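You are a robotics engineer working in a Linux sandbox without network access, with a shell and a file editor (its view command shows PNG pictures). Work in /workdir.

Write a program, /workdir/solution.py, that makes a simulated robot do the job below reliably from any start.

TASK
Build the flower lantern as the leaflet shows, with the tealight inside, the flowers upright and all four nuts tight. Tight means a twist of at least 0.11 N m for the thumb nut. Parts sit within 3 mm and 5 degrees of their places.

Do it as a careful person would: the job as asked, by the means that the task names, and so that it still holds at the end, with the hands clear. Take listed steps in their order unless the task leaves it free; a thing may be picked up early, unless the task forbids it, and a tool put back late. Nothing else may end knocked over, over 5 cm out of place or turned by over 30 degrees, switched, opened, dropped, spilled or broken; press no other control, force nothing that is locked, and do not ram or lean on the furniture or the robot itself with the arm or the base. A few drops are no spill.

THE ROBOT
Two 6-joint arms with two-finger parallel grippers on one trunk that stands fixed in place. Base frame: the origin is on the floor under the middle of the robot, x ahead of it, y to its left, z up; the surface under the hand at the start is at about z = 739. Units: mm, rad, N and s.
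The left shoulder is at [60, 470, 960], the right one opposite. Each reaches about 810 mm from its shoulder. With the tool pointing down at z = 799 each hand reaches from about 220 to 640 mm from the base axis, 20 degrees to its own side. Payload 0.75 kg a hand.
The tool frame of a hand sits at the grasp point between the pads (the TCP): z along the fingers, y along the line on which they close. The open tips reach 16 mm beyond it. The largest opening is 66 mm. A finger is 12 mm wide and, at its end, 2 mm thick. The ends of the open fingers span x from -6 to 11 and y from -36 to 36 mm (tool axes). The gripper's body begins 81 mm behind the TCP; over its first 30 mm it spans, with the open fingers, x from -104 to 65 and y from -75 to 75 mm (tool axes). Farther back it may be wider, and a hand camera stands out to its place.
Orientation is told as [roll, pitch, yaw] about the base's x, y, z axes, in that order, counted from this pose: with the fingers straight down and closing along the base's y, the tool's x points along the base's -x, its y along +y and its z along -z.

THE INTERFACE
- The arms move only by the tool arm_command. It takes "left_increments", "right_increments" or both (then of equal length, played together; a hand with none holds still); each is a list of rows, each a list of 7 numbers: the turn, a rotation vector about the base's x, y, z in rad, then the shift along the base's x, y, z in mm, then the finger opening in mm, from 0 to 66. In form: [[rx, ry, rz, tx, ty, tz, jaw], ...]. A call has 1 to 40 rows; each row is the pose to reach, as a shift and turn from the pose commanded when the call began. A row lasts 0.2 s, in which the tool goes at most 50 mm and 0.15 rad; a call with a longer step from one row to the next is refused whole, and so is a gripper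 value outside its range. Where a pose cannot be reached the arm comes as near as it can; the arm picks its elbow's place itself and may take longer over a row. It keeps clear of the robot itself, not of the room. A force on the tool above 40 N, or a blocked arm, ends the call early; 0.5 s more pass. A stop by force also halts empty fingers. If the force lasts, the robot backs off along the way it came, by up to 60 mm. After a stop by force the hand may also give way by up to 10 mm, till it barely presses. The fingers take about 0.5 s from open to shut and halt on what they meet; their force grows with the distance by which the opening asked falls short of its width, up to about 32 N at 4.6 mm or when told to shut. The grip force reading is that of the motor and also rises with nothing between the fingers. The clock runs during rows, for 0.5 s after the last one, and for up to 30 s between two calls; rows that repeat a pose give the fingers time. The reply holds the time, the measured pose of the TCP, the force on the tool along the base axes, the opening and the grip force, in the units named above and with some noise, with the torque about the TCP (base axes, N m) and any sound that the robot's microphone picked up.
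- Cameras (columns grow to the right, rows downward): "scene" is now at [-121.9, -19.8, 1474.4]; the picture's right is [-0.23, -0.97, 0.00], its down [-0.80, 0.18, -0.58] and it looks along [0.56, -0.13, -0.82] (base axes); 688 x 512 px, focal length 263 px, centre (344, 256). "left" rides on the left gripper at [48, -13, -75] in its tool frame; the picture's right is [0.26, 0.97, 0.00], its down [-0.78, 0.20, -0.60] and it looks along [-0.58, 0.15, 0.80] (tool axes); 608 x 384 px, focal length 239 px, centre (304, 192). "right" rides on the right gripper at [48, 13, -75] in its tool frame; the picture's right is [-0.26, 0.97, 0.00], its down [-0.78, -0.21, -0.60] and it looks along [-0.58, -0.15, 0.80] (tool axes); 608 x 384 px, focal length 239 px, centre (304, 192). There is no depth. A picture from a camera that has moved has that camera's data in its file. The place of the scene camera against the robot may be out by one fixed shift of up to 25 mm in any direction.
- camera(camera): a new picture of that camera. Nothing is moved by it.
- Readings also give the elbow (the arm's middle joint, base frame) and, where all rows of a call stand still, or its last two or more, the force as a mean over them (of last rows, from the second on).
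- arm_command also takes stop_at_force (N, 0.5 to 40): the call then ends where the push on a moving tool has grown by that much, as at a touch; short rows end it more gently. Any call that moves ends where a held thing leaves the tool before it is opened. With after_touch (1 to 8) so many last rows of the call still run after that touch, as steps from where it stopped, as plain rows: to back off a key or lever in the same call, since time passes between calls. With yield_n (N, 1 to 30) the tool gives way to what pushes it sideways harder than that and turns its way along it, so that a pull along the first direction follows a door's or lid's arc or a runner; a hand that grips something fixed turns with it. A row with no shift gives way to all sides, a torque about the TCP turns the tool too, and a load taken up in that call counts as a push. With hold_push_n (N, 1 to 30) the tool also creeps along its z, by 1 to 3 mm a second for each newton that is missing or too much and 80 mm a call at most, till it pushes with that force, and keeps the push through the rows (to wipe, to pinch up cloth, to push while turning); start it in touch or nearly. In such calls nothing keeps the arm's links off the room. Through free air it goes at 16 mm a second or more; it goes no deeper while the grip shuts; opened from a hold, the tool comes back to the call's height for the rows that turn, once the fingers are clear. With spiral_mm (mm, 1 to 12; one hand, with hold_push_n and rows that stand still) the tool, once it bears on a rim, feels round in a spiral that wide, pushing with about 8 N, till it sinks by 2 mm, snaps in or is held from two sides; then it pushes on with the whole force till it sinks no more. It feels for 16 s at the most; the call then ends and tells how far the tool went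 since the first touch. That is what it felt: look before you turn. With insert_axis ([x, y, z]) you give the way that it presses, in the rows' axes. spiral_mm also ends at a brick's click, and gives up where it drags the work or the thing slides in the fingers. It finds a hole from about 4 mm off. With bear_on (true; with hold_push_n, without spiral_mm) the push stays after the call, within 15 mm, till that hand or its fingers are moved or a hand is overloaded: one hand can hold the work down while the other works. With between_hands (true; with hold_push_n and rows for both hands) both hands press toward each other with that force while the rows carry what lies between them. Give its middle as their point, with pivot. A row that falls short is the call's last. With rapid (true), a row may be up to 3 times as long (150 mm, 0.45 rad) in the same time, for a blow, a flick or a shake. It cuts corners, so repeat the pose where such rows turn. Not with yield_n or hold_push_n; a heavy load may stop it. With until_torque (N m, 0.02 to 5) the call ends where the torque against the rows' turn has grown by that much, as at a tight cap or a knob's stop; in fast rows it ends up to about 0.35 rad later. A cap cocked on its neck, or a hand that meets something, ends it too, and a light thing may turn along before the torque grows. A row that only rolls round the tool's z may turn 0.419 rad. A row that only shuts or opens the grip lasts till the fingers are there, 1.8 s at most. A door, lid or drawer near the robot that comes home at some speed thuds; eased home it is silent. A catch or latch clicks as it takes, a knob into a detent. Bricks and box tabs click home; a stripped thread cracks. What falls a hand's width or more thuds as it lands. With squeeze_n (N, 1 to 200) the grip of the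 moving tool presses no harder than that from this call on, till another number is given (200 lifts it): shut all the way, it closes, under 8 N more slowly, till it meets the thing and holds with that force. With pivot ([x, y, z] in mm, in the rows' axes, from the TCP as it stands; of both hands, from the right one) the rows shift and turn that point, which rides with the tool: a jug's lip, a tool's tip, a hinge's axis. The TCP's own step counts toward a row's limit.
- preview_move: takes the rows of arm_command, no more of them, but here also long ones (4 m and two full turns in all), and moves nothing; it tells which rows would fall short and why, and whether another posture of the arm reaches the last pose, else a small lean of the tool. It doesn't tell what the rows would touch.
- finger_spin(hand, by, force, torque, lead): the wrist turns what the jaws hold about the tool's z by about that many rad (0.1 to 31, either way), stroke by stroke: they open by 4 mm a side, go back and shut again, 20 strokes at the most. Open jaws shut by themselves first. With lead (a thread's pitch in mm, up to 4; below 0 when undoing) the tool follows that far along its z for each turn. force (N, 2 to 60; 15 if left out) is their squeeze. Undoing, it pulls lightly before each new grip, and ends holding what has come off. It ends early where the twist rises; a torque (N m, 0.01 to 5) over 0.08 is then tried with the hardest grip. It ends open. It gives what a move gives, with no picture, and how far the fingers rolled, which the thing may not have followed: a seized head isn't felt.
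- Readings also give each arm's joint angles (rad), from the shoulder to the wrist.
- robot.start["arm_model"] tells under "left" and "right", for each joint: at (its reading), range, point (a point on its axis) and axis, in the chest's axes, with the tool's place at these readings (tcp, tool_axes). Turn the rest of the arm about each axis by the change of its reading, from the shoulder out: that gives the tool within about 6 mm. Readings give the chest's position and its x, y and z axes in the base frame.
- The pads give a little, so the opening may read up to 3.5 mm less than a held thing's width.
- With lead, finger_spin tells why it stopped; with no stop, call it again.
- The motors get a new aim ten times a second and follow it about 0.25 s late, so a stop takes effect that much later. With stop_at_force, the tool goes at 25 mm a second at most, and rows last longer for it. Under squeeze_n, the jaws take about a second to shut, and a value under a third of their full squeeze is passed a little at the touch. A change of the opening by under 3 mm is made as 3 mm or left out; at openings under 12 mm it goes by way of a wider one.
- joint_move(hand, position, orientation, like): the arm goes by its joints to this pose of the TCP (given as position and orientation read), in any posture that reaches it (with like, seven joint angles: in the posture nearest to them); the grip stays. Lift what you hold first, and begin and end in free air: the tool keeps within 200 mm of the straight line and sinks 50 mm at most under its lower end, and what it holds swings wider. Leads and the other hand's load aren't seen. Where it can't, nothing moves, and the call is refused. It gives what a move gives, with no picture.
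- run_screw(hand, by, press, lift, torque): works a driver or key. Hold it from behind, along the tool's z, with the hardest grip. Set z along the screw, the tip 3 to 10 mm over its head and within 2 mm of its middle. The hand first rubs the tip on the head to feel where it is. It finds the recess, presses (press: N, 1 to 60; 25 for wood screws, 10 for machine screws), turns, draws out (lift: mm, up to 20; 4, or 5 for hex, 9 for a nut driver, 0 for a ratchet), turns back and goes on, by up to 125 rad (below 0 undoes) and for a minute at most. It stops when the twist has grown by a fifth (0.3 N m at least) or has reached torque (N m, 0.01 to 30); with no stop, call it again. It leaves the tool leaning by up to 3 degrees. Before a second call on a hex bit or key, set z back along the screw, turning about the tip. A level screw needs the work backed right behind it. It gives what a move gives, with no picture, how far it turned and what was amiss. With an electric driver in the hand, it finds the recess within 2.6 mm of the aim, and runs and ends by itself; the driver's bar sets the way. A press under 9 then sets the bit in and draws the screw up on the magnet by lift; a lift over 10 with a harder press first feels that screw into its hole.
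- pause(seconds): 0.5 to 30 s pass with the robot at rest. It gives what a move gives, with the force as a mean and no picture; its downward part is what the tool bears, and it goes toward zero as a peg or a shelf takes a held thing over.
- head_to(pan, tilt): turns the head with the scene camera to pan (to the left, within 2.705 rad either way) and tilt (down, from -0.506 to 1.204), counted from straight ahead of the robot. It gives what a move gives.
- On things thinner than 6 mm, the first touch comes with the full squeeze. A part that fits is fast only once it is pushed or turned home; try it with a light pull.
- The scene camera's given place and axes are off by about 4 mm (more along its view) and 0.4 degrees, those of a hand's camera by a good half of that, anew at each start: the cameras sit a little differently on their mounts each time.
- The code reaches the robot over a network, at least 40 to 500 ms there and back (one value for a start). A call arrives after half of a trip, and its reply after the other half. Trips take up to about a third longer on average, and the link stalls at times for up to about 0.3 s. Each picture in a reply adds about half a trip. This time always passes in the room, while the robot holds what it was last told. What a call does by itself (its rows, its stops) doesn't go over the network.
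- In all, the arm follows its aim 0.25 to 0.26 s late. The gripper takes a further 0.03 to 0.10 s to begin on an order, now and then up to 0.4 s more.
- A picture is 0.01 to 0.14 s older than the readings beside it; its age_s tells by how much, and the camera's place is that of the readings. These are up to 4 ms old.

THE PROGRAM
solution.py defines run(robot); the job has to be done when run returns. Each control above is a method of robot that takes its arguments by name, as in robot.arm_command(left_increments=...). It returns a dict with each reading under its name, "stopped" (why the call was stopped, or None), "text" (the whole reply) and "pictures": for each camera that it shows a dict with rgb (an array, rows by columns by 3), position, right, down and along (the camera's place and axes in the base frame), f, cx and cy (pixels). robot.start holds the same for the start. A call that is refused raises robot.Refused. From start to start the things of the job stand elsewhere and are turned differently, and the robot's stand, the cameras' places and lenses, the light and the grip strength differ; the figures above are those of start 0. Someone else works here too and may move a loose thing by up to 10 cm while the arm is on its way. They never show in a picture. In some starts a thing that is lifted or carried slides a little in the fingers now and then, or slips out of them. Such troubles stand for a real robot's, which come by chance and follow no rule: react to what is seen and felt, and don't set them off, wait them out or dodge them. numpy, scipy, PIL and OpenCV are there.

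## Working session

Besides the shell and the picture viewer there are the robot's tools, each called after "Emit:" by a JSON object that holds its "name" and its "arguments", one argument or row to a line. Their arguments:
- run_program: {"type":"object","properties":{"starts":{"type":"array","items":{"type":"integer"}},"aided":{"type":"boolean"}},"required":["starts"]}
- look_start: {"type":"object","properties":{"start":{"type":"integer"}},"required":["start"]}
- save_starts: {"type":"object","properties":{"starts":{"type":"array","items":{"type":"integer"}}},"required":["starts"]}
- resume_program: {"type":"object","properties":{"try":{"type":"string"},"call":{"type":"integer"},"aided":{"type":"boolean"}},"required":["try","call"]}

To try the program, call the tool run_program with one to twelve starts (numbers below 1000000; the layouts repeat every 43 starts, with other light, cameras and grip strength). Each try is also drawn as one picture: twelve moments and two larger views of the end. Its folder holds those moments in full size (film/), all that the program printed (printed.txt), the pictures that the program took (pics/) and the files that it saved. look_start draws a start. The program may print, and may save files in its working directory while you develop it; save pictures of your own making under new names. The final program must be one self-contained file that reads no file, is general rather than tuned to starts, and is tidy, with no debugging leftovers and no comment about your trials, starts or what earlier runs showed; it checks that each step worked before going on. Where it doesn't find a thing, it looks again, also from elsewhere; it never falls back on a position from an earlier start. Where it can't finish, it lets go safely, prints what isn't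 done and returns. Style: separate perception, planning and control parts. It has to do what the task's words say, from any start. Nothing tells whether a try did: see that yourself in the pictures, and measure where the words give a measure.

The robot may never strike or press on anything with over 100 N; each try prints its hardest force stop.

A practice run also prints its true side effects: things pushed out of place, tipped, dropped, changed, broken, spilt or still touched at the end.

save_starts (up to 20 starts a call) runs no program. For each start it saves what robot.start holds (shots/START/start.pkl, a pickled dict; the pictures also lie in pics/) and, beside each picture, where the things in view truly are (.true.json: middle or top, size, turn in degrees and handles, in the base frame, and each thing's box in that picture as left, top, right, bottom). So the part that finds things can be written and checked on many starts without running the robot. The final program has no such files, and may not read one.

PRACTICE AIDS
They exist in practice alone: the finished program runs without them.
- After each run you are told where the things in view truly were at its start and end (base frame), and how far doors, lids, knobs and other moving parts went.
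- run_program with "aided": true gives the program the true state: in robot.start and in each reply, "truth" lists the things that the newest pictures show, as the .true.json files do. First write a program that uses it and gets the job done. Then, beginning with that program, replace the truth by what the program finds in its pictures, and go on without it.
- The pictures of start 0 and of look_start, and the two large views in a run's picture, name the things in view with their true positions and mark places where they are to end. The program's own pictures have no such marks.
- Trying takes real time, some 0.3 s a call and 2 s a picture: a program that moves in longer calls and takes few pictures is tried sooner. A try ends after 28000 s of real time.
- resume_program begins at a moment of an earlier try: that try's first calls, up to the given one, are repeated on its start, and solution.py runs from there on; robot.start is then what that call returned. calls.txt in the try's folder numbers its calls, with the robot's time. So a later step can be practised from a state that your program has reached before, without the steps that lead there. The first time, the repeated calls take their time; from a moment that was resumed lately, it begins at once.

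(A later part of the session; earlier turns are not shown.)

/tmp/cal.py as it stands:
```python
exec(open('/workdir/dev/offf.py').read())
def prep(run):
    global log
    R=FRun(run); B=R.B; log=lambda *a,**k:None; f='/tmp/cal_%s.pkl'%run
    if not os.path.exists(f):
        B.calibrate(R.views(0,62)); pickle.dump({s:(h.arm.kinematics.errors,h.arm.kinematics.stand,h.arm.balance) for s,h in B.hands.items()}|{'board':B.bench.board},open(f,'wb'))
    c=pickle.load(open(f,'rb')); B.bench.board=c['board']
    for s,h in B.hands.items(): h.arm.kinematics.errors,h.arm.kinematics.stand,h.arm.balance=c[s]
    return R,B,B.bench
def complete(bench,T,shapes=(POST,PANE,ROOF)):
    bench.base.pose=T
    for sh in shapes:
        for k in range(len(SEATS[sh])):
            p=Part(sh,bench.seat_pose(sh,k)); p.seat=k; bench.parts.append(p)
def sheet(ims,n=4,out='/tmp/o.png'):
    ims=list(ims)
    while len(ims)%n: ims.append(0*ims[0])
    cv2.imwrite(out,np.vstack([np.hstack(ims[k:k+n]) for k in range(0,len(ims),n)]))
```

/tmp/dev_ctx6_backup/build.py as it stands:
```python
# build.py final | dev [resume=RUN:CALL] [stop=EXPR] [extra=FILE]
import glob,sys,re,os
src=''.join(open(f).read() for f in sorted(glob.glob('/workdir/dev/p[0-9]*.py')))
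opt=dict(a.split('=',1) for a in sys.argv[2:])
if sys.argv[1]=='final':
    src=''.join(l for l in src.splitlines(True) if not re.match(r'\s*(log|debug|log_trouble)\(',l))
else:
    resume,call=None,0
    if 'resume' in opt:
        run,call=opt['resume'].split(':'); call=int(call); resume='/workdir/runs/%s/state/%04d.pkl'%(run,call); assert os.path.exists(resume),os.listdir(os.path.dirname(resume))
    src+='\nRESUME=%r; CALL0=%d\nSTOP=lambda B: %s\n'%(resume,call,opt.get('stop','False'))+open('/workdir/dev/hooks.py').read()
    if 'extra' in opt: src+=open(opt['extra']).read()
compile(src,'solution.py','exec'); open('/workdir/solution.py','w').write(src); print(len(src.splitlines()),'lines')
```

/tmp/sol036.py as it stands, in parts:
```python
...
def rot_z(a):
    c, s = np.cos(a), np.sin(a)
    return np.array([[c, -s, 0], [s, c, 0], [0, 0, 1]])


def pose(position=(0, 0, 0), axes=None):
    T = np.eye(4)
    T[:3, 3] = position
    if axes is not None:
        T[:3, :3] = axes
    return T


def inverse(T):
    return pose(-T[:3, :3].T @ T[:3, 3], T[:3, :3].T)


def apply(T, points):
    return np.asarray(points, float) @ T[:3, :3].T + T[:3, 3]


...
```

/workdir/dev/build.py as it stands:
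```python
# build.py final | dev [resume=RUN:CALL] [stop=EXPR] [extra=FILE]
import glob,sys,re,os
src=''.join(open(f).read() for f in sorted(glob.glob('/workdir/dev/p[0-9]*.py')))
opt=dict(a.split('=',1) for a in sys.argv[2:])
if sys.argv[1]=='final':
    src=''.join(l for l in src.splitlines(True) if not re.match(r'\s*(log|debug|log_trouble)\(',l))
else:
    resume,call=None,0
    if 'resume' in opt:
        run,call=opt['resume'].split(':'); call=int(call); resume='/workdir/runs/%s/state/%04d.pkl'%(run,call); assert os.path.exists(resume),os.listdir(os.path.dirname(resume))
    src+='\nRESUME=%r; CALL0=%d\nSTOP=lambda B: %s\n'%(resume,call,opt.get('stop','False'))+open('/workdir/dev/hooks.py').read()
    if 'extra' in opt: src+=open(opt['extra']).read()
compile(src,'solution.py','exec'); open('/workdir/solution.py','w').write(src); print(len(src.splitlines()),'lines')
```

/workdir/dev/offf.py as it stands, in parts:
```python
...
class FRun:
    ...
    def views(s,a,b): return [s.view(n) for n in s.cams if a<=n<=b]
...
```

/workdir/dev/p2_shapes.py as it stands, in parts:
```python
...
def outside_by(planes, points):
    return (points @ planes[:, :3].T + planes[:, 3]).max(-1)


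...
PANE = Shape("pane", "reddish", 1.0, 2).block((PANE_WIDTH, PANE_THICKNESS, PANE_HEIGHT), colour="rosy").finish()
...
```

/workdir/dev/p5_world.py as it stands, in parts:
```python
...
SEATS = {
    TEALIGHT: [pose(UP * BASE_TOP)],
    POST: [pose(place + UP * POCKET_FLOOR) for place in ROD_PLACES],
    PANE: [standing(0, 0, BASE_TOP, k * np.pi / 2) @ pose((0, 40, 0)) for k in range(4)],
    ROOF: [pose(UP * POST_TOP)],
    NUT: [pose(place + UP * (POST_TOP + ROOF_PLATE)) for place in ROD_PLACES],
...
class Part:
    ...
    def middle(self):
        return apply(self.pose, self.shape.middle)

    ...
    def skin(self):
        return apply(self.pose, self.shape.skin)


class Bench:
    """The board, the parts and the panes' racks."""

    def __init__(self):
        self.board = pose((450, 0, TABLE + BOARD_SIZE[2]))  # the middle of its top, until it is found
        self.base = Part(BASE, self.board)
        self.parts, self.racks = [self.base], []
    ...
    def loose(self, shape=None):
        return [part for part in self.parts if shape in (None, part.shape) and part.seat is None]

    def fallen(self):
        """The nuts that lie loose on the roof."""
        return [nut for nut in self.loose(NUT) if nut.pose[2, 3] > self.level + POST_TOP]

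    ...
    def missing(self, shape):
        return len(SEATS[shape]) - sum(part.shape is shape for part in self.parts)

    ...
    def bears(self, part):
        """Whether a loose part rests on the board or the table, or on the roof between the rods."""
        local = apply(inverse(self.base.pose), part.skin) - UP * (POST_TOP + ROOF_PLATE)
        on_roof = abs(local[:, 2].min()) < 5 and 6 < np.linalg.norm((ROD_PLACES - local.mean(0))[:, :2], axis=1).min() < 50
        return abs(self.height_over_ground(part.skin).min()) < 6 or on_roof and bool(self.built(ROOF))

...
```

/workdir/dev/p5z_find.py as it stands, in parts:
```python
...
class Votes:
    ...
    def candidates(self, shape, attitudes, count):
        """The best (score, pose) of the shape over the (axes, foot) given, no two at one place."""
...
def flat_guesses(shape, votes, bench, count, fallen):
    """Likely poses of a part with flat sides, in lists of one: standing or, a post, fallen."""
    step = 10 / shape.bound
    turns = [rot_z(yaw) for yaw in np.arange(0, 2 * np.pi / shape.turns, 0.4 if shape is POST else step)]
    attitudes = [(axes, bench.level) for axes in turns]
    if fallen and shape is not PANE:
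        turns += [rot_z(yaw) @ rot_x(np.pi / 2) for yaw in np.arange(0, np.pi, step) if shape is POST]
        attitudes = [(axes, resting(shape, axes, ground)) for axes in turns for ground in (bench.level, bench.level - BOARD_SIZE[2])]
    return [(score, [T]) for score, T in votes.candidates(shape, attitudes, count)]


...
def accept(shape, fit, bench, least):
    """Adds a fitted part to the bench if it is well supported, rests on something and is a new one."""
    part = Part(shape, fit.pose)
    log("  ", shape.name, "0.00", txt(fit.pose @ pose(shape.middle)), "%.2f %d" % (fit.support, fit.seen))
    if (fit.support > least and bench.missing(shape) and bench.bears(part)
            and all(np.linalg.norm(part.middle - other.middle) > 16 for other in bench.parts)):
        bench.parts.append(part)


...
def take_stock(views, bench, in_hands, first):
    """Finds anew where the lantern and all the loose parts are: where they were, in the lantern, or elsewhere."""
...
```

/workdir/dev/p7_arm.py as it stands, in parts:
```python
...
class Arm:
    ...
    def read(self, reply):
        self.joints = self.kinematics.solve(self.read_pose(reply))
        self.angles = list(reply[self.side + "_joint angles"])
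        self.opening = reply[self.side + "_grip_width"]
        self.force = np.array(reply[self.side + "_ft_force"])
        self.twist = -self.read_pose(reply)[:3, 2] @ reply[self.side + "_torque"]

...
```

```bash
cd /workdir; export OMP_NUM_THREADS=1 OPENBLAS_NUM_THREADS=1; cat > /tmp/d326.py <<'E'
exec(open('/tmp/cal.py').read())
for run in sys.argv[1:]:
    R,B,bench=prep(run)
    log=lambda *a,**k:print(*a) if len(a)>1 and isinstance(a[1],str) and a[1]=='pane' else None
    print(run); take_stock(R.views(0,62),bench,[],True)
    print('   ->',[(p.shape.name,p.middle.round().astype(int).tolist()) for p in bench.loose(PANE)],{s.name:bench.missing(s) for s in SEATS if bench.missing(s)})
E
time python3 /tmp/d326.py 049_start326; grep -n "def outside_by" -A8 dev/p2_shapes.py; grep -n "def finish" -A22 dev/p2_shapes.py
```

```text
049_start326
   pane 0.00 (540.13 -216.03 791.44 yaw -0.81 tilt 2.14) 0.84 1891
   pane 0.00 (710.00 -133.27 796.44 yaw 89.41 tilt 5.08) 0.55 1213
   pane 0.00 (541.02 -159.72 791.34 yaw -0.93 tilt 2.31) 0.84 2350
   pane 0.00 (709.44 -111.74 796.94 yaw 87.01 tilt 4.30) 0.52 1233
   pane 0.00 (542.06 -103.53 791.14 yaw -0.79 tilt 2.27) 0.85 2122
   pane 0.00 (714.46 -18.13 791.05 yaw 82.32 tilt 0.71) 0.42 662
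   pane 0.00 (540.44 -37.75 791.99 yaw -13.87 tilt 2.62) 0.44 1334
   pane 0.00 (560.19 -216.24 791.57 yaw -0.82 tilt 2.21) 0.57 1685
   pane 0.00 (542.06 -103.53 791.14 yaw -0.79 tilt 2.27) 0.85 2122
   pane 0.00 (541.02 -159.72 791.34 yaw -0.93 tilt 2.31) 0.84 2350
   pane 0.00 (540.13 -216.03 791.44 yaw -0.81 tilt 2.14) 0.84 1891
   pane 0.00 (560.19 -216.24 791.57 yaw -0.82 tilt 2.21) 0.57 1685
   pane 0.00 (710.00 -133.27 796.44 yaw 89.41 tilt 5.08) 0.55 1213
   pane 0.00 (709.44 -111.74 796.94 yaw 87.01 tilt 4.30) 0.52 1233
   pane 0.00 (540.44 -37.75 791.99 yaw -13.87 tilt 2.62) 0.44 1334
   pane 0.00 (714.46 -18.13 791.05 yaw 82.32 tilt 0.71) 0.42 662
   -> [('pane', [540, -216, 791]), ('pane', [541, -160, 791]), ('pane', [542, -104, 791]), ('pane', [560, -216, 792])] {}
24:def outside_by(planes, points):
25-    return (points @ planes[:, :3].T + planes[:, 3]).max(-1)
26-
27-
28-def line(a, b, spacing):
29-    count = max(1, round(np.linalg.norm(np.subtract(b, a)) / spacing))
30-    return np.add(a, (np.arange(count)[:, None] + 0.5) / count * np.subtract(b, a))
31-
32-
86:    def finish(self):
87-        """Leaves out the edges at which its pieces join."""
88-        points, across = self.edges[:, :3], 0.2 * (self.edges[:, 6:9] - self.edges[:, 9:12])
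89-        joined = np.zeros(len(points), bool)
90-        for planes, sign in itertools.product(self.solids, (-1, 1)):
91-            joined |= outside_by(planes, points + sign * across) < -0.01
92-        self.edges = self.edges[~joined]
93-        low, high = self.skin.min(0), self.skin.max(0)
94-        self.height, self.middle = high[2], (low + high) / 2
95-        self.radius = np.linalg.norm(self.skin[:, :2], axis=1).max()
96-        self.bound = np.linalg.norm(self.skin - self.middle, axis=1).max()
97-        return self
98-
99-    def outline(self, eye):
100-        """The edges that face the eye: points, directions, outward directions (zero within
101-        the outline) and colours."""
102-        e = self.edges
103-        facing = [((eye - e[:, :3]) * e[:, k:k + 3]).sum(1) > 0 for k in (6, 9)]
104-        outward = (e[:, 6:9] + e[:, 9:12]) * (facing[0] != facing[1])[:, None]
105-        rows = [np.hstack([e[:, :6], outward, e[:, 12:]])[facing[0] | facing[1]]]
106-        for middles, radius, colour in self.drums:
107-            toward = (eye - middles[0]) * [1, 1, 0]
108-            if np.linalg.norm(toward) > 1.5 * radius:
real	0m11.275s
user	0m11.043s
sys	0m0.232s
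```

```bash
cd /workdir; export OMP_NUM_THREADS=1 OPENBLAS_NUM_THREADS=1; python3 - <<'E'
from dev.sub import sub
sub('p5_world.py','''        return apply(self.pose, self.shape.skin)

''','''        return apply(self.pose, self.shape.skin)

    def overlaps(self, other):
        """Whether the two take up the same room, as two sightings of one thing do."""
        core = apply(inverse(other.pose), self.middle + 0.7 * (self.skin[::5] - self.middle))
        inside = np.min([outside_by(planes, core) for planes in other.shape.solids], 0) < 1.5
        return np.linalg.norm(self.middle - other.middle) < 16 or self.shape is other.shape and inside.mean() > 0.1

''')
sub('p5z_find.py','''    if (fit.support > least and bench.missing(shape) and bench.bears(part)
            and all(np.linalg.norm(part.middle - other.middle) > 16 for other in bench.parts)):
''','''    if fit.support > least and bench.missing(shape) and bench.bears(part) and not any(map(part.overlaps, bench.parts)):
''')
sub('p5z_find.py','''    """Likely poses of a part with flat sides, in lists of one: standing or, a post, fallen."""''','''    """Lists of likely poses of a part with flat sides: standing or, a post, fallen."""''')
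sub('p5z_find.py','''    return [(score, [T]) for score, T in votes.candidates(shape, attitudes, count)]''','''    variants = [pose(axes=rot_z(yaw)) @ pose((0, aside, 0)) for aside in (0, 7, -7) for yaw in (0, step, -step)]
    return [(score, [T @ variant for variant in variants[:None if shape is PANE else 1]])
            for score, T in votes.candidates(shape, attitudes, count)]''')
E
cat dev/lib.py | head -20; time python3 /tmp/d326.py 049_start326
```

```text
# dev helper: exec all parts
import glob,sys,os,pickle,time
sys.path.insert(0,'/workdir/dev')
for _f in sorted(glob.glob('/workdir/dev/p[0-9]*.py')): exec(compile(open(_f).read(),_f,'exec'))
from mont import mont
np.set_printoptions(precision=2,suppress=True,linewidth=200)
class Thing:
    def __init__(s,shape,T): s.shape=shape; s.pose=T
def show(view,shape,T,others=(),held=False,size=450,r=None,gamma=0.7,more=(),riders=()):
    px=group_edges([Part(shape,np.eye(4)),*riders],T,view,others,held)[0]
    W=view.tool@T if held else T
    if len(px): c=(px.min(0)+px.max(0))/2; r=r or (px.max(0)-px.min(0)).max()/2+12
    else: c=view.project(W[:3,3])[0]; r=r or 80
    s=size/2/r; M=np.array([[s,0,size/2-c[0]*s],[0,s,size/2-c[1]*s]])
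    im=cv2.warpAffine(view.rgb[...,::-1].copy(),M,(size,size),flags=cv2.INTER_CUBIC); im=((im/255.)**gamma*255).astype(np.uint8)
    for pts,col in [(px,(0,255,0))]+[(expected_edges(a,b,view,(),h)[0],(255,255,0)) for a,b,h in more]:
        for p in pts: cv2.circle(im,tuple(int(round(a*16)) for a in (p-c)*s+size/2),14,col,-1,cv2.LINE_AA,4)
    return im
def txt(T): return "(%.2f %.2f %.2f yaw %.2f tilt %.2f)"%(*T[:3,3],np.degrees(yaw_of(T)),np.degrees(tilt_of(T)))
def classpic(v):
049_start326
   pane 0.00 (540.13 -216.03 791.44 yaw -0.81 tilt 2.14) 0.84 1891
   pane 0.00 (710.00 -133.27 796.44 yaw 89.41 tilt 5.08) 0.55 1213
   pane 0.00 (541.02 -159.72 791.34 yaw -0.93 tilt 2.31) 0.84 2350
   pane 0.00 (709.44 -111.74 796.94 yaw 87.01 tilt 4.30) 0.52 1233
   pane 0.00 (542.06 -103.53 791.14 yaw -0.79 tilt 2.27) 0.85 2122
   pane 0.00 (719.40 -25.55 793.52 yaw 98.39 tilt 4.06) 0.50 651
   pane 0.00 (542.49 -47.13 791.59 yaw -0.59 tilt 2.59) 0.80 1581
   -> [('pane', [540, -216, 791]), ('pane', [541, -160, 791]), ('pane', [542, -104, 791]), ('pane', [542, -47, 792])] {}
real	0m19.252s
user	0m18.904s
sys	0m0.356s
```

```bash
cd /workdir; export OMP_NUM_THREADS=1 OPENBLAS_NUM_THREADS=1; ls /tmp/cal_*.pkl; python3 dev/build.py final; python3 dev/lint.py; time python3 /tmp/d326.py 049_start327 049_start329 043_start318 043_start321 | grep -v "^   pane"
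```

```text
/tmp/cal_043_start319.pkl
/tmp/cal_043_start322.pkl
/tmp/cal_045_start324.pkl
/tmp/cal_049_start326.pkl
2633 lines
unused local match total
unused local step_costs row
049_start327
   -> [('pane', [488, -145, 792]), ('pane', [489, -201, 791]), ('pane', [489, -257, 790]), ('pane', [488, -89, 791])] {}
049_start329
   -> [('pane', [545, -198, 793]), ('pane', [545, -255, 794]), ('pane', [545, -142, 793]), ('pane', [544, -86, 793])] {}
043_start318
   -> [('pane', [542, -306, 794]), ('pane', [542, -194, 794]), ('pane', [543, -138, 793]), ('pane', [542, -250, 794])] {}
043_start321
   -> [('pane', [499, -134, 793]), ('pane', [499, -303, 793]), ('pane', [499, -191, 793]), ('pane', [499, -246, 794])] {}
real	2m5.079s
user	2m6.982s
sys	0m0.724s
```

```bash
cd /workdir; mkdir -p keep050; cp dev/p[0-9]*.py solution.py keep050/; python3 -c "import ast;ast.parse(open('solution.py').read())"; grep -n "log(\|debug(" solution.py | head
```

```text
463:        return np.log(r / g), np.log(g / b), (r + g + b) / 3
954:        tints = np.diff(np.log(pixels * gains), axis=1)
```

Emit:
{"name": "run_program", "arguments": {
  "starts": [330,331,332,333,334]
}}

```text
start 330: the program ran to its end; ended at 1168 s after 897 calls; force stops 0; side effects: none; picture: runs/050_start330/film.png
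truly, at the start (base frame, mm): lantern base middle [525.0, 80.0, 810.0], turned -90.0 degrees; battery tealight middle [311.0, -27.0, 764.0], turned 84.0 degrees; lantern roof middle [349.0, 136.0, 771.0], turned 112.0 degrees; grooved post middle [575.0, 355.0, 796.0], turned -90.0 degrees; flower pane middle [545.0, -40.0, 793.0], turned 0.0 degrees; grooved post middle [575.0, 283.0, 796.0], turned -90.0 degrees; flower pane middle [545.0, -96.0, 793.0], turned 0.0 degrees; grooved post middle [500.0, 355.0, 796.0], turned -90.0 degrees; flower pane middle [545.0, -152.0, 793.0], turned 0.0 degrees; grooved post middle [500.0, 283.0, 796.0], turned -90.0 degrees; flower pane middle [545.0, -208.0, 793.0], turned 0.0 degrees; thumb nut middle [385.0, 17.0, 756.0], turned -63.0 degrees; thumb nut middle [375.0, -81.0, 756.0], turned -100.0 degrees; thumb nut middle [465.0, -119.0, 756.0], turned 164.0 degrees; thumb nut middle [409.0, -154.0, 756.0], turned 149.0 degrees; bag of wadding middle [474.0, -649.0, 775.0]
truly, at the end (base frame, mm): lantern base middle [381.0, -98.0, 809.0], turned -55.0 degrees; lantern roof middle [381.0, -98.0, 877.0], turned 124.0 degrees; grooved post middle [391.0, -42.0, 810.0], turned -145.0 degrees; flower pane middle [403.0, -131.0, 812.0], turned 35.0 degrees; grooved post middle [325.0, -88.0, 809.0], turned -145.0 degrees; flower pane middle [357.0, -65.0, 812.0], turned 35.0 degrees; flower pane middle [348.0, -121.0, 812.0], turned 125.0 degrees; grooved post middle [371.0, -154.0, 810.0], turned -144.0 degrees; thumb nut middle [370.0, -154.0, 868.0], turned -113.0 degrees; thumb nut middle [325.0, -88.0, 867.0], turned 138.0 degrees; thumb nut middle [436.0, -108.0, 868.0], turned -9.0 degrees; thumb nut middle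 [390.0, -43.0, 868.0], turned 22.0 degrees; large blue mat middle [405.0, -410.0, 740.0], turned 174.0 degrees; bag of wadding middle [474.0, -649.0, 775.0]; grey parts tray middle [160.0, -570.0, 645.0], turned 180.0 degrees; foam sheet pack middle [155.0, -680.0, 688.0], turned 180.0 degrees
The lantern is built.

start 331: the program ran to its end; ended at 1382 s after 982 calls; force stops 0; side effects: none; picture: runs/050_start331/film.png
truly, at the start (base frame, mm): lantern base middle [469.0, -30.0, 810.0], turned -97.0 degrees; battery tealight middle [333.0, -80.0, 768.0], turned 141.0 degrees; lantern roof middle [358.0, 199.0, 771.0], turned 147.0 degrees; grooved post middle [575.0, 255.0, 796.0], turned -90.0 degrees; flower pane middle [545.0, -140.0, 793.0], turned 0.0 degrees; grooved post middle [575.0, 183.0, 796.0], turned -90.0 degrees; flower pane middle [545.0, -196.0, 793.0], turned 0.0 degrees; grooved post middle [500.0, 255.0, 796.0], turned -90.0 degrees; flower pane middle [545.0, -252.0, 793.0], turned 0.0 degrees; grooved post middle [500.0, 183.0, 796.0], turned -90.0 degrees; flower pane middle [545.0, -308.0, 793.0], turned 0.0 degrees; thumb nut middle [603.0, -157.0, 757.0], turned 105.0 degrees; thumb nut middle [316.0, -144.0, 750.0], turned -97.0 degrees; thumb nut middle [404.0, -259.0, 756.0], turned 57.0 degrees; thumb nut middle [447.0, -219.0, 756.0], turned -145.0 degrees; lantern making board middle [475.0, -20.0, 752.0], turned -90.0 degrees
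truly, at the end (base frame, mm): lantern base middle [373.0, 123.0, 809.0], turned -121.0 degrees; lantern roof middle [373.0, 123.0, 877.0], turned 59.0 degrees; grooved post middle [387.0, 68.0, 810.0], turned 149.0 degrees; flower pane middle [339.0, 143.0, 812.0], turned 59.0 degrees; grooved post middle [318.0, 109.0, 809.0], turned 149.0 degrees; grooved post middle [359.0, 178.0, 810.0], turned 149.0 degrees; flower pane middle [353.0, 89.0, 812.0], turned -31.0 degrees; thumb nut middle [428.0, 137.0, 868.0], turned 33.0 degrees; thumb nut middle [359.0, 178.0, 868.0], turned -2.0 degrees; thumb nut middle [387.0, 68.0, 868.0], turned 166.0 degrees; thumb nut middle [318.0, 109.0, 867.0], turned 102.0 degrees; large blue mat middle [405.0, -510.0, 740.0], turned 174.0 degrees; bag of wadding middle [474.0, -749.0, 775.0]; grey parts tray middle [160.0, -670.0, 645.0], turned 180.0 degrees
Trouble: the nut is not where it was.
The lantern is built.

start 332: the program ran to its end; ended at 1426 s after 928 calls; force stops 0; side effects: none; picture: runs/050_start332/film.png
truly, at the start (base frame, mm): lantern base middle [503.0, -81.0, 810.0], turned 109.0 degrees; battery tealight middle [337.0, -60.0, 768.0], turned 11.0 degrees; lantern roof middle [382.0, 123.0, 771.0], turned 41.0 degrees; grooved post middle [575.0, 205.0, 796.0], turned -90.0 degrees; flower pane middle [545.0, -190.0, 793.0], turned 0.0 degrees; grooved post middle [575.0, 133.0, 796.0], turned -90.0 degrees; flower pane middle [545.0, -246.0, 793.0], turned 0.0 degrees; grooved post middle [500.0, 205.0, 796.0], turned -90.0 degrees; flower pane middle [545.0, -302.0, 793.0], turned 0.0 degrees; grooved post middle [500.0, 133.0, 796.0], turned -90.0 degrees;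 flower pane middle [545.0, -358.0, 793.0], turned 0.0 degrees; thumb nut middle [400.0, -170.0, 756.0], turned 38.0 degrees; thumb nut middle [355.0, -377.0, 756.0], turned 121.0 degrees; thumb nut middle [481.0, -308.0, 756.0], turned 174.0 degrees; bag of wadding middle [474.0, -799.0, 775.0]; large blue mat middle [405.0, -560.0, 740.0], turned 174.0 degrees
truly, at the end (base frame, mm): lantern base middle [394.0, -138.0, 809.0], turned 85.0 degrees; lantern roof middle [394.0, -139.0, 877.0], turned -5.0 degrees; grooved post middle [359.0, -95.0, 810.0], turned 176.0 degrees; flower pane middle [391.0, -178.0, 812.0], turned -5.0 degrees; grooved post middle [438.0, -102.0, 810.0], turned 175.0 degrees; flower pane middle [398.0, -98.0, 812.0], turned -6.0 degrees; grooved post middle [431.0, -182.0, 810.0], turned 175.0 degrees; flower pane middle [354.0, -135.0, 812.0], turned 84.0 degrees; grooved post middle [351.0, -174.0, 810.0], turned 175.0 degrees; thumb nut middle [351.0, -174.0, 868.0], turned 76.0 degrees; thumb nut middle [438.0, -102.0, 868.0], turned -89.0 degrees; thumb nut middle [358.0, -95.0, 868.0], turned 7.0 degrees; thumb nut middle [430.0, -182.0, 868.0], turned -21.0 degrees; large blue mat middle [405.0, -560.0, 740.0], turned 174.0 degrees
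The lantern is built.

start 333: the program ran to its end; ended at 1148 s after 846 calls; force stops 0; side effects: none; picture: runs/050_start333/film.png
truly, at the start (base frame, mm): lantern base middle [475.0, -20.0, 810.0], turned -90.0 degrees; battery tealight middle [399.0, 149.0, 768.0], turned -156.0 degrees; lantern roof middle [316.0, -46.0, 771.0], turned 81.0 degrees; grooved post middle [525.0, 255.0, 796.0], turned -90.0 degrees; flower pane middle [495.0, -140.0, 793.0], turned 0.0 degrees; grooved post middle [525.0, 183.0, 796.0], turned -90.0 degrees; flower pane middle [495.0, -196.0, 793.0], turned 0.0 degrees; grooved post middle [450.0, 255.0, 796.0], turned -90.0 degrees; flower pane middle [495.0, -252.0, 793.0], turned 0.0 degrees; grooved post middle [450.0, 183.0, 796.0], turned -90.0 degrees; flower pane middle [495.0, -308.0, 793.0], turned 0.0 degrees; thumb nut middle [422.0, -183.0, 756.0], turned 73.0 degrees; thumb nut middle [312.0, -176.0, 756.0], turned 83.0 degrees; thumb nut middle [350.0, -230.0, 756.0], turned -90.0 degrees; thumb nut middle [315.0, -315.0, 756.0], turned -170.0 degrees; lantern making board middle [425.0, -20.0, 752.0], turned -90.0 degrees
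truly, at the end (base frame, mm): lantern base middle [344.0, -42.0, 809.0], turned -137.0 degrees; lantern roof middle [344.0, -42.0, 877.0], turned 41.0 degrees; grooved post middle [347.0, 14.0, 810.0], turned -137.0 degrees; grooved post middle [288.0, -40.0, 810.0], turned -138.0 degrees; flower pane middle [317.0, -14.0, 812.0], turned 43.0 degrees; flower pane middle [314.0, -70.0, 812.0], turned 132.0 degrees; grooved post middle [341.0, -99.0, 810.0], turned -137.0 degrees; thumb nut middle [287.0, -40.0, 867.0], turned -131.0 degrees; thumb nut middle [341.0, -99.0, 868.0], turned -87.0 degrees; thumb nut middle [346.0, 14.0, 868.0], turned 31.0 degrees; thumb nut middle [400.0, -45.0, 868.0], turned -1.0 degrees; large blue mat middle [355.0, -510.0, 740.0], turned 174.0 degrees; bag of wadding middle [424.0, -749.0, 775.0]
The lantern is built.

start 334: the program ran to its end; ended at 1007 s after 776 calls; force stops 0; side effects: none; picture: runs/050_start334/film.png
truly, at the start (base frame, mm): lantern base middle [358.0, -49.0, 810.0], turned -165.0 degrees; battery tealight middle [422.0, 107.0, 769.0], turned 22.0 degrees; lantern roof middle [300.0, 182.0, 771.0], turned 145.0 degrees; grooved post middle [475.0, 255.0, 796.0], turned -90.0 degrees; flower pane middle [445.0, -140.0, 793.0], turned 0.0 degrees; grooved post middle [475.0, 183.0, 796.0], turned -90.0 degrees; flower pane middle [445.0, -196.0, 793.0], turned 0.0 degrees; grooved post middle [400.0, 255.0, 796.0], turned -90.0 degrees; flower pane middle [445.0, -252.0, 793.0], turned 0.0 degrees; grooved post middle [400.0, 183.0, 796.0], turned -90.0 degrees; flower pane middle [445.0, -308.0, 793.0], turned 0.0 degrees; thumb nut middle [520.0, 35.0, 757.0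], turned 156.0 degrees; thumb nut middle [368.0, -177.0, 756.0], turned 97.0 degrees; thumb nut middle [335.0, -278.0, 756.0], turned -122.0 degrees; thumb nut middle [274.0, -281.0, 756.0], turned -117.0 degrees; lantern making board middle [375.0, -20.0, 752.0], turned -90.0 degrees
truly, at the end (base frame, mm): lantern base middle [331.0, -15.0, 810.0], turned -179.0 degrees; lantern roof middle [331.0, -15.0, 877.0], turned 91.0 degrees; grooved post middle [370.0, 25.0, 810.0], turned -180.0 degrees; flower pane middle [291.0, -15.0, 812.0], turned 90.0 degrees; grooved post middle [371.0, -55.0, 810.0], turned -179.0 degrees; grooved post middle [291.0, -55.0, 810.0], turned -179.0 degrees; grooved post middle [290.0, 24.0, 810.0], turned -179.0 degrees; flower pane middle [371.0, -15.0, 813.0], turned 90.0 degrees; thumb nut middle [370.0, 25.0, 868.0], turned 75.0 degrees; thumb nut middle [291.0, -56.0, 868.0], turned -79.0 degrees; thumb nut middle [371.0, -55.0, 868.0], turned 43.0 degrees; thumb nut middle [290.0, 24.0, 868.0], turned 62.0 degrees; large blue mat middle [305.0, -510.0, 740.0], turned 174.0 degrees; bag of wadding middle [374.0, -749.0, 775.0]; large blue mat middle [580.0, -413.0, 740.0], turned 177.0 degrees
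The lantern is built.
```

```bash
cd /workdir; cmp solution.py keep050/solution.py && echo same; python3 - <<'E'
import cv2,numpy as np
ims=[]
for n in range(330,335):
    im=cv2.imread(f'/workdir/runs/050_start{n}/film.png'); print(im.shape)
import os; print(sorted(os.listdir('/workdir/runs/050_start330/film')))
E
```

```text
same
(1000, 1280, 3)
(1000, 1280, 3)
(1000, 1280, 3)
(1000, 1280, 3)
(1000, 1280, 3)
['00_0s.png', '01_36s.png', '02_74s.png', '03_145s.png', '04_210s.png', '05_289s.png', '06_358s.png', '07_508s.png', '08_700s.png', '09_863s.png', '10_1011s.png', '11_1168s.png']
```

View /workdir/runs/050_start330/film.png

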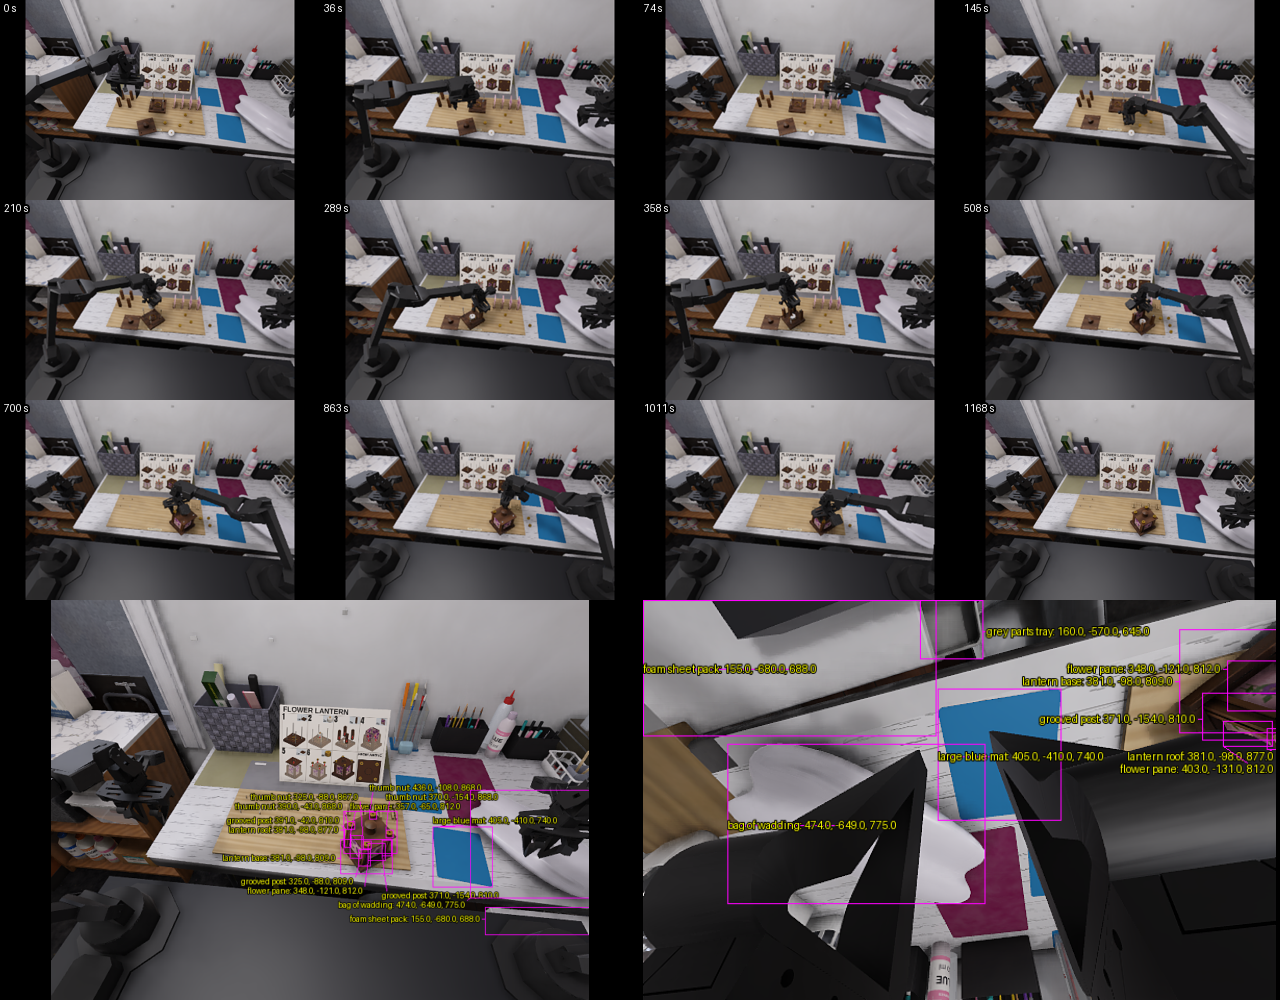

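```bash
cd /workdir; grep -n -i "start [0-9]\|trial\|earlier run\|truth\|debug\|pickle\|open(\|imwrite\|layout\|TODO\|aided" solution.py; grep -n "print(" solution.py; sed -n 1,30p solution.py; grep -n "#" solution.py | grep -v "# ===" | cut -c1-170 | head -90
```

```text
1762:            print(f"The {self.side} arm keeps its command: {refusal}")
2614:                print(f"Trouble: {trouble}.")
2626:                print(f"Trouble: {trouble}.")
2633:    print("Not done: " + ", ".join(builder.undone()) + "." if builder.undone() else "The lantern is built.")
"""Builds the flower lantern of the leaflet: tealight, posts, panes, roof and thumb nuts.

Lengths are in mm, angles in rad, poses are 4 x 4 matrices in the robot's base frame.
"""
import copy
import functools
import itertools

import cv2
import numpy as np
from scipy.sparse.csgraph import dijkstra
from scipy.spatial import ConvexHull, KDTree
from scipy.spatial.transform import Rotation

# ======================================================================================
# Geometry
# ======================================================================================

UP = np.array([0.0, 0.0, 1.0])
SIDES = {"left": 1, "right": -1}


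class Trouble(Exception):
    """A step did not work out."""


def rot(vector):
    return Rotation.from_rotvec(vector).as_matrix()


16:# Geometry
134:    # Spread of the errors: joint offsets, sag of the joints, shift and turn of the camera in its own axes.
143:        self.stand = np.eye(4)  # the robot's frame in one that is truly level
203:# The shapes of the kit's parts and of the gripper
237:        self.turns = turns          # how many turns about z leave it the same; 0 for a round thing
239:        self.edges = np.zeros((0, 13))  # point, direction, the normals of the two faces, colour
394:# Cuts through a finger: z, the two ends in x, and its inner and outer face from the pad's plane.
406:# Perception: pictures and self-calibration
588:# Perception: fitting a shape to the edges in pictures
591:HUE_STRESSED = 2 * np.eye(3) - np.ones((3, 3)) / 3  # so that shadows count for less
806:# What is known of the bench
813:# Where the parts belong, in the base's frame, in the leaflet's order.
821:# How far above its seat a part first meets what guides it there.
856:        self.board = pose((450, 0, TABLE + BOARD_SIZE[2]))  # the middle of its top, until it is found
940:# Perception: finding the board and the parts
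1000:        if part.shape is BASE:  # with all the space under the roof
1104:        on_leaflet = shape.turns and bench.beyond_edge(fit.pose[:3, 3]) > 25  # where its drawings pass for parts
1177:        bench.parts = [part for part in bench.parts if part not in nuts]  # the lantern has swung round
1195:# Planning: hands, grips, places and ways
1198:HAND_BLOCKS = (box((-25, 25), (-75, 75), (-100, -73)),     # the fingers' rail
1199:               box((40, 65), (-33, 33), (-115, -72)),      # the camera
1200:               box((-110, 65), (-28, 28), (-140, -93)),    # the brackets
1201:               box((-35, 35), (-35, 35), (-240, -100)))    # the wrist
1205:DECK_FRONT, DECK_TOP = 194.0, 836.0  # the platform on which the arms stand, with a margin
1206:STAND_OFF = 45.0  # from where a thing is looked at before it is gripped
1208:RELEASE = 10.0    # by how much the fingers open to let go
1209:PANE_SLIDE = 38.0  # how far off its middle a rack still holds a pane
1210:BASE_GYRATION = 50.0   # the radius at which the board's friction on the base acts
1211:TIPPING_HEIGHT = 100.0  # pulled above it, the lantern tips unless the pads face the way that it goes
1359:        sunk = min(0, self.bench.height_over_ground(part.skin).min())  # the two cameras don't quite agree on heights
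1368:        if tilt_of(released) > 1:  # laid crosswise, so that the wrist can roll to either of its ends
1548:# Planning: where the lantern stands
1556:    SHIFT_COST = 3.0        # of moving the lantern or another part
1557:    OUT_OF_REACH = 70.0     # the cost of a seat that has to be filled with the lantern elsewhere
1558:    PASSING, STANDING = 16.0, 45.0  # the room that it needs from loose parts
1570:        self.margin = 7.0 * self.shifts.any(1)  # a move doesn't end exactly where it should
1701:# Control: one arm
1707:    # A joint rests at its command plus its sag, give or take its friction; both grow with the weight's lever.
1716:        self.bias = np.zeros(6)    # what the commands need besides, learnt on the way
1717:        self.balance = np.ones(3)  # the camera's white balance
1720:        self.order = self.read_pose(robot.start)  # the commanded pose
1803:            if before[3:] @ step[3:] < -1:  # past half a turn
1877:# Control: the hands' skills
1881:# From where the left hand surveys the bench (x, y, z, roll, pitch, yaw); the right one mirrors it.
1887:# The aim is off by these shifts in turn, where a part doesn't go in at once.
1889:STROKE = 2.7          # the wrist rolls from minus to plus this angle
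1890:FREE_RUN = 35.5       # a nut turns at least this far from the start of its thread before it meets the roof
1891:FIRST_GAP = 5.1       # between a nut and the roof after the first stroke
1893:GENTLE_SQUEEZE, FULL_SQUEEZE = 12.0, 200.0  # in N; the tealight's shell is thin
1894:TIGHT = 0.19          # the twist, in N m, to which the nuts are tightened; the wrist's friction is part of it
1902:        self.part = self.grip = self.held = None  # what it holds, how, and at which pose in the tool's frame
1903:        self.goal = None                          # the pose, in the base's frame, at which that is to sit
1906:    # ---- moving and looking
1998:    # ---- taking and putting
2136:            sink = np.clip(sink + rise - 0.4, 1, 3 if may_tip else 8)  # the pull makes the soft arm ride up
2167:    # ---- building
2233:            if self.part.shape is ROOF and left > 1:  # the rods are higher than they seemed
2275:    # ---- the nuts
2383:        if fit.support < 0.4 or just_started and gap < 1.0:  # so low, it lies beside the rod
2438:# The job
2452:        self.surveys = self.drags = 0  # the drags since a part was last built in
2453:        self.early_views = []  # kept until the arms are calibrated
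```

Emit:
{"name": "run_program", "arguments": {
  "starts": [335,336,337,338,339]
}}

```text
start 335: the program ran to its end; ended at 1282 s after 951 calls; force stops 0; side effects: none; picture: runs/051_start335/film.png
truly, at the start (base frame, mm): lantern base middle [525.0, -20.0, 810.0], turned -90.0 degrees; battery tealight middle [621.0, 146.0, 769.0], turned -79.0 degrees; lantern roof middle [390.0, 43.0, 771.0], turned -2.0 degrees; grooved post middle [575.0, 255.0, 796.0], turned -90.0 degrees; flower pane middle [545.0, -140.0, 793.0], turned 0.0 degrees; grooved post middle [575.0, 183.0, 796.0], turned -90.0 degrees; flower pane middle [545.0, -196.0, 793.0], turned 0.0 degrees; grooved post middle [500.0, 255.0, 796.0], turned -90.0 degrees; flower pane middle [545.0, -252.0, 793.0], turned 0.0 degrees; grooved post middle [500.0, 183.0, 796.0], turned -90.0 degrees; flower pane middle [545.0, -308.0, 793.0], turned 0.0 degrees; thumb nut middle [353.0, 193.0, 756.0], turned 162.0 degrees; thumb nut middle [500.0, 102.0, 756.0], turned 49.0 degrees; thumb nut middle [470.0, -331.0, 756.0], turned 9.0 degrees; thumb nut middle [414.0, -318.0, 756.0], turned -57.0 degrees; lantern making board middle [475.0, -20.0, 752.0], turned -90.0 degrees
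truly, at the end (base frame, mm): lantern base middle [400.0, -152.0, 809.0], turned -130.0 degrees; lantern roof middle [400.0, -153.0, 877.0], turned 50.0 degrees; flower pane middle [370.0, -127.0, 812.0], turned 50.0 degrees; grooved post middle [405.0, -209.0, 810.0], turned -131.0 degrees; grooved post middle [344.0, -158.0, 810.0], turned -130.0 degrees; flower pane middle [375.0, -183.0, 812.0], turned -40.0 degrees; grooved post middle [395.0, -96.0, 810.0], turned -130.0 degrees; thumb nut middle [456.0, -147.0, 868.0], turned -62.0 degrees; thumb nut middle [405.0, -209.0, 868.0], turned 117.0 degrees; thumb nut middle [395.0, -96.0, 868.0], turned -140.0 degrees; thumb nut middle [343.0, -157.0, 867.0], turned 86.0 degrees; large blue mat middle [405.0, -510.0, 740.0], turned 174.0 degrees; bag of wadding middle [474.0, -749.0, 775.0]; grey parts tray middle [160.0, -670.0, 645.0], turned 180.0 degrees
The lantern is built.

start 336: the program ran to its end; ended at 1327 s after 901 calls; force stops 0; side effects: none; picture: runs/051_start336/film.png
truly, at the start (base frame, mm): lantern base middle [478.0, 129.0, 810.0], turned -106.0 degrees; battery tealight middle [585.0, -48.0, 766.0], turned 75.0 degrees; lantern roof middle [304.0, 78.0, 771.0], turned -172.0 degrees; grooved post middle [525.0, 305.0, 796.0], turned -90.0 degrees; flower pane middle [495.0, -90.0, 793.0], turned 0.0 degrees; grooved post middle [525.0, 233.0, 796.0], turned -90.0 degrees; flower pane middle [495.0, -146.0, 793.0], turned 0.0 degrees; grooved post middle [450.0, 305.0, 796.0], turned -90.0 degrees; flower pane middle [495.0, -202.0, 793.0], turned 0.0 degrees; grooved post middle [450.0, 233.0, 796.0], turned -90.0 degrees; flower pane middle [495.0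, -258.0, 793.0], turned 0.0 degrees; thumb nut middle [455.0, -60.0, 756.0], turned -18.0 degrees; thumb nut middle [399.0, -124.0, 756.0], turned -111.0 degrees; thumb nut middle [379.0, -203.0, 756.0], turned 149.0 degrees; thumb nut middle [325.0, -217.0, 756.0], turned 9.0 degrees; lantern making board middle [425.0, 30.0, 752.0], turned -90.0 degrees
truly, at the end (base frame, mm): lantern base middle [343.0, -2.0, 809.0], turned -105.0 degrees; lantern roof middle [343.0, -1.0, 877.0], turned 164.0 degrees; grooved post middle [372.0, -51.0, 810.0], turned -106.0 degrees; flower pane middle [305.0, 7.0, 812.0], turned 75.0 degrees; grooved post middle [294.0, -31.0, 810.0], turned -106.0 degrees; grooved post middle [393.0, 26.0, 810.0], turned -106.0 degrees; grooved post middle [315.0, 47.0, 810.0], turned -14.0 degrees; flower pane middle [382.0, -13.0, 812.0], turned 75.0 degrees; thumb nut middle [392.0, 26.0, 868.0], turned 94.0 degrees; thumb nut middle [294.0, -30.0, 867.0], turned 50.0 degrees; thumb nut middle [371.0, -52.0, 868.0], turned -45.0 degrees; thumb nut middle [315.0, 47.0, 868.0], turned -165.0 degrees; large blue mat middle [355.0, -460.0, 740.0], turned 174.0 degrees; bag of wadding middle [424.0, -699.0, 775.0]; grey parts tray middle [110.0, -620.0, 645.0], turned 180.0 degrees
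The lantern is built.

start 337: the program ran to its end; ended at 1317 s after 971 calls; force stops 0; side effects: none; picture: runs/051_start337/film.png
truly, at the start (base frame, mm): lantern base middle [525.0, -20.0, 810.0], turned -90.0 degrees; battery tealight middle [307.0, -65.0, 763.0], turned -43.0 degrees; lantern roof middle [394.0, 96.0, 771.0], turned 180.0 degrees; grooved post middle [575.0, 255.0, 796.0], turned -90.0 degrees; flower pane middle [545.0, -140.0, 793.0], turned 0.0 degrees; grooved post middle [575.0, 183.0, 796.0], turned -90.0 degrees; flower pane middle [545.0, -196.0, 793.0], turned 0.0 degrees; grooved post middle [500.0, 255.0, 796.0], turned -90.0 degrees; flower pane middle [545.0, -252.0, 793.0], turned 0.0 degrees; grooved post middle [500.0, 183.0, 796.0], turned -90.0 degrees; flower pane middle [545.0, -308.0, 793.0], turned 0.0 degrees; thumb nut middle [621.0, -174.0, 757.0], turned -99.0 degrees; thumb nut middle [332.0, -170.0, 756.0], turned 170.0 degrees; thumb nut middle [407.0, -322.0, 756.0], turned -116.0 degrees; thumb nut middle [619.0, -253.0, 757.0], turned -23.0 degrees; lantern making board middle [475.0, -20.0, 752.0], turned -90.0 degrees
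truly, at the end (base frame, mm): lantern base middle [401.0, -102.0, 809.0], turned -104.0 degrees; lantern roof middle [400.0, -101.0, 877.0], turned 166.0 degrees; grooved post middle [429.0, -150.0, 810.0], turned 165.0 degrees; flower pane middle [391.0, -140.0, 812.0], turned -14.0 degrees; grooved post middle [372.0, -53.0, 810.0], turned 166.0 degrees; flower pane middle [362.0, -92.0, 812.0], turned 75.0 degrees; grooved post middle [352.0, -131.0, 810.0], turned 166.0 degrees; thumb nut middle [352.0, -131.0, 868.0], turned -87.0 degrees; thumb nut middle [449.0, -73.0, 868.0], turned -112.0 degrees; thumb nut middle [429.0, -151.0, 868.0], turned -8.0 degrees; thumb nut middle [372.0, -53.0, 868.0], turned 63.0 degrees; large blue mat middle [405.0, -510.0, 740.0], turned 174.0 degrees; bag of wadding middle [474.0, -749.0, 775.0]; grey parts tray middle [160.0, -670.0, 645.0], turned 180.0 degrees
Trouble: the roof is not where it was.
The lantern is built.

start 338: the program ran to its end; ended at 1539 s after 968 calls; force stops 0; side effects: none; picture: runs/051_start338/film.png
truly, at the start (base frame, mm): lantern base middle [502.0, 82.0, 810.0], turned 67.0 degrees; battery tealight middle [379.0, 205.0, 768.0], turned 137.0 degrees; lantern roof middle [377.0, 360.0, 771.0], turned -99.0 degrees; grooved post middle [575.0, 355.0, 796.0], turned -90.0 degrees; flower pane middle [545.0, -40.0, 793.0], turned 0.0 degrees; grooved post middle [575.0, 283.0, 796.0], turned -90.0 degrees; flower pane middle [545.0, -96.0, 793.0], turned 0.0 degrees; grooved post middle [500.0, 355.0, 796.0], turned -90.0 degrees; flower pane middle [545.0, -152.0, 793.0], turned 0.0 degrees; grooved post middle [500.0, 283.0, 796.0], turned -90.0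 degrees; flower pane middle [545.0, -208.0, 793.0], turned 0.0 degrees; thumb nut middle [317.0, -40.0, 750.0], turned 107.0 degrees; thumb nut middle [363.0, 14.0, 756.0], turned 154.0 degrees; thumb nut middle [464.0, -193.0, 756.0], turned -5.0 degrees; thumb nut middle [462.0, -129.0, 756.0], turned 153.0 degrees; lantern making board middle [475.0, 80.0, 752.0], turned -90.0 degrees
truly, at the end (base frame, mm): lantern base middle [405.0, -141.0, 809.0], turned 63.0 degrees; lantern roof middle [405.0, -141.0, 877.0], turned -117.0 degrees; flower pane middle [369.0, -124.0, 812.0], turned 63.0 degrees; grooved post middle [422.0, -195.0, 810.0], turned -117.0 degrees; grooved post middle [351.0, -159.0, 810.0], turned -119.0 degrees; flower pane middle [387.0, -177.0, 812.0], turned -27.0 degrees; grooved post middle [388.0, -87.0, 810.0], turned -119.0 degrees; thumb nut middle [351.0, -158.0, 868.0], turned -18.0 degrees; thumb nut middle [422.0, -195.0, 868.0], turned -93.0 degrees; thumb nut middle [459.0, -124.0, 868.0], turned -52.0 degrees; thumb nut middle [387.0, -87.0, 868.0], turned 43.0 degrees; large blue mat middle [405.0, -410.0, 740.0], turned 174.0 degrees; bag of wadding middle [474.0, -649.0, 775.0]; grey parts tray middle [160.0, -570.0, 645.0], turned 180.0 degrees; foam sheet pack middle [155.0, -680.0, 688.0], turned 180.0 degrees
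Trouble: the nut has tipped between the fingers.
The lantern is built.

start 339: the program ran to its end; ended at 1197 s after 884 calls; force stops 0; side effects: none; picture: runs/051_start339/film.png
truly, at the start (base frame, mm): lantern base middle [446.0, -92.0, 810.0], turned -169.0 degrees; battery tealight middle [501.0, 22.0, 769.0], turned 33.0 degrees; lantern roof middle [293.0, 118.0, 771.0], turned 96.0 degrees; grooved post middle [525.0, 205.0, 796.0], turned -90.0 degrees; flower pane middle [495.0, -190.0, 793.0], turned 0.0 degrees; grooved post middle [525.0, 133.0, 796.0], turned -90.0 degrees; flower pane middle [495.0, -246.0, 793.0], turned 0.0 degrees; grooved post middle [450.0, 205.0, 796.0], turned -90.0 degrees; flower pane middle [495.0, -302.0, 793.0], turned 0.0 degrees; grooved post middle [450.0, 133.0, 796.0], turned -90.0 degrees; flower pane middle [495.0, -358.0, 793.0], turned 0.0 degrees; thumb nut middle [284.0, -208.0, 756.0], turned 14.0 degrees; thumb nut middle [299.0, -91.0, 756.0], turned 50.0 degrees; thumb nut middle [415.0, -329.0, 756.0], turned 176.0 degrees; thumb nut middle [295.0, -306.0, 756.0], turned -72.0 degrees; lantern making board middle [425.0, -70.0, 752.0], turned -90.0 degrees
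truly, at the end (base frame, mm): lantern base middle [337.0, -67.0, 809.0], turned 179.0 degrees; lantern roof middle [335.0, -68.0, 877.0], turned 89.0 degrees; flower pane middle [336.0, -108.0, 812.0], turned -1.0 degrees; grooved post middle [376.0, -108.0, 810.0], turned -180.0 degrees; flower pane middle [297.0, -66.0, 812.0], turned 89.0 degrees; grooved post middle [297.0, -27.0, 810.0], turned 179.0 degrees; grooved post middle [296.0, -107.0, 810.0], turned -179.0 degrees; thumb nut middle [376.0, -108.0, 868.0], turned 104.0 degrees; thumb nut middle [296.0, -107.0, 868.0], turned -154.0 degrees; thumb nut middle [377.0, -28.0, 868.0], turned -47.0 degrees; thumb nut middle [297.0, -27.0, 868.0], turned -3.0 degrees; large blue mat middle [355.0, -560.0, 740.0], turned 174.0 degrees
The lantern is built.
```

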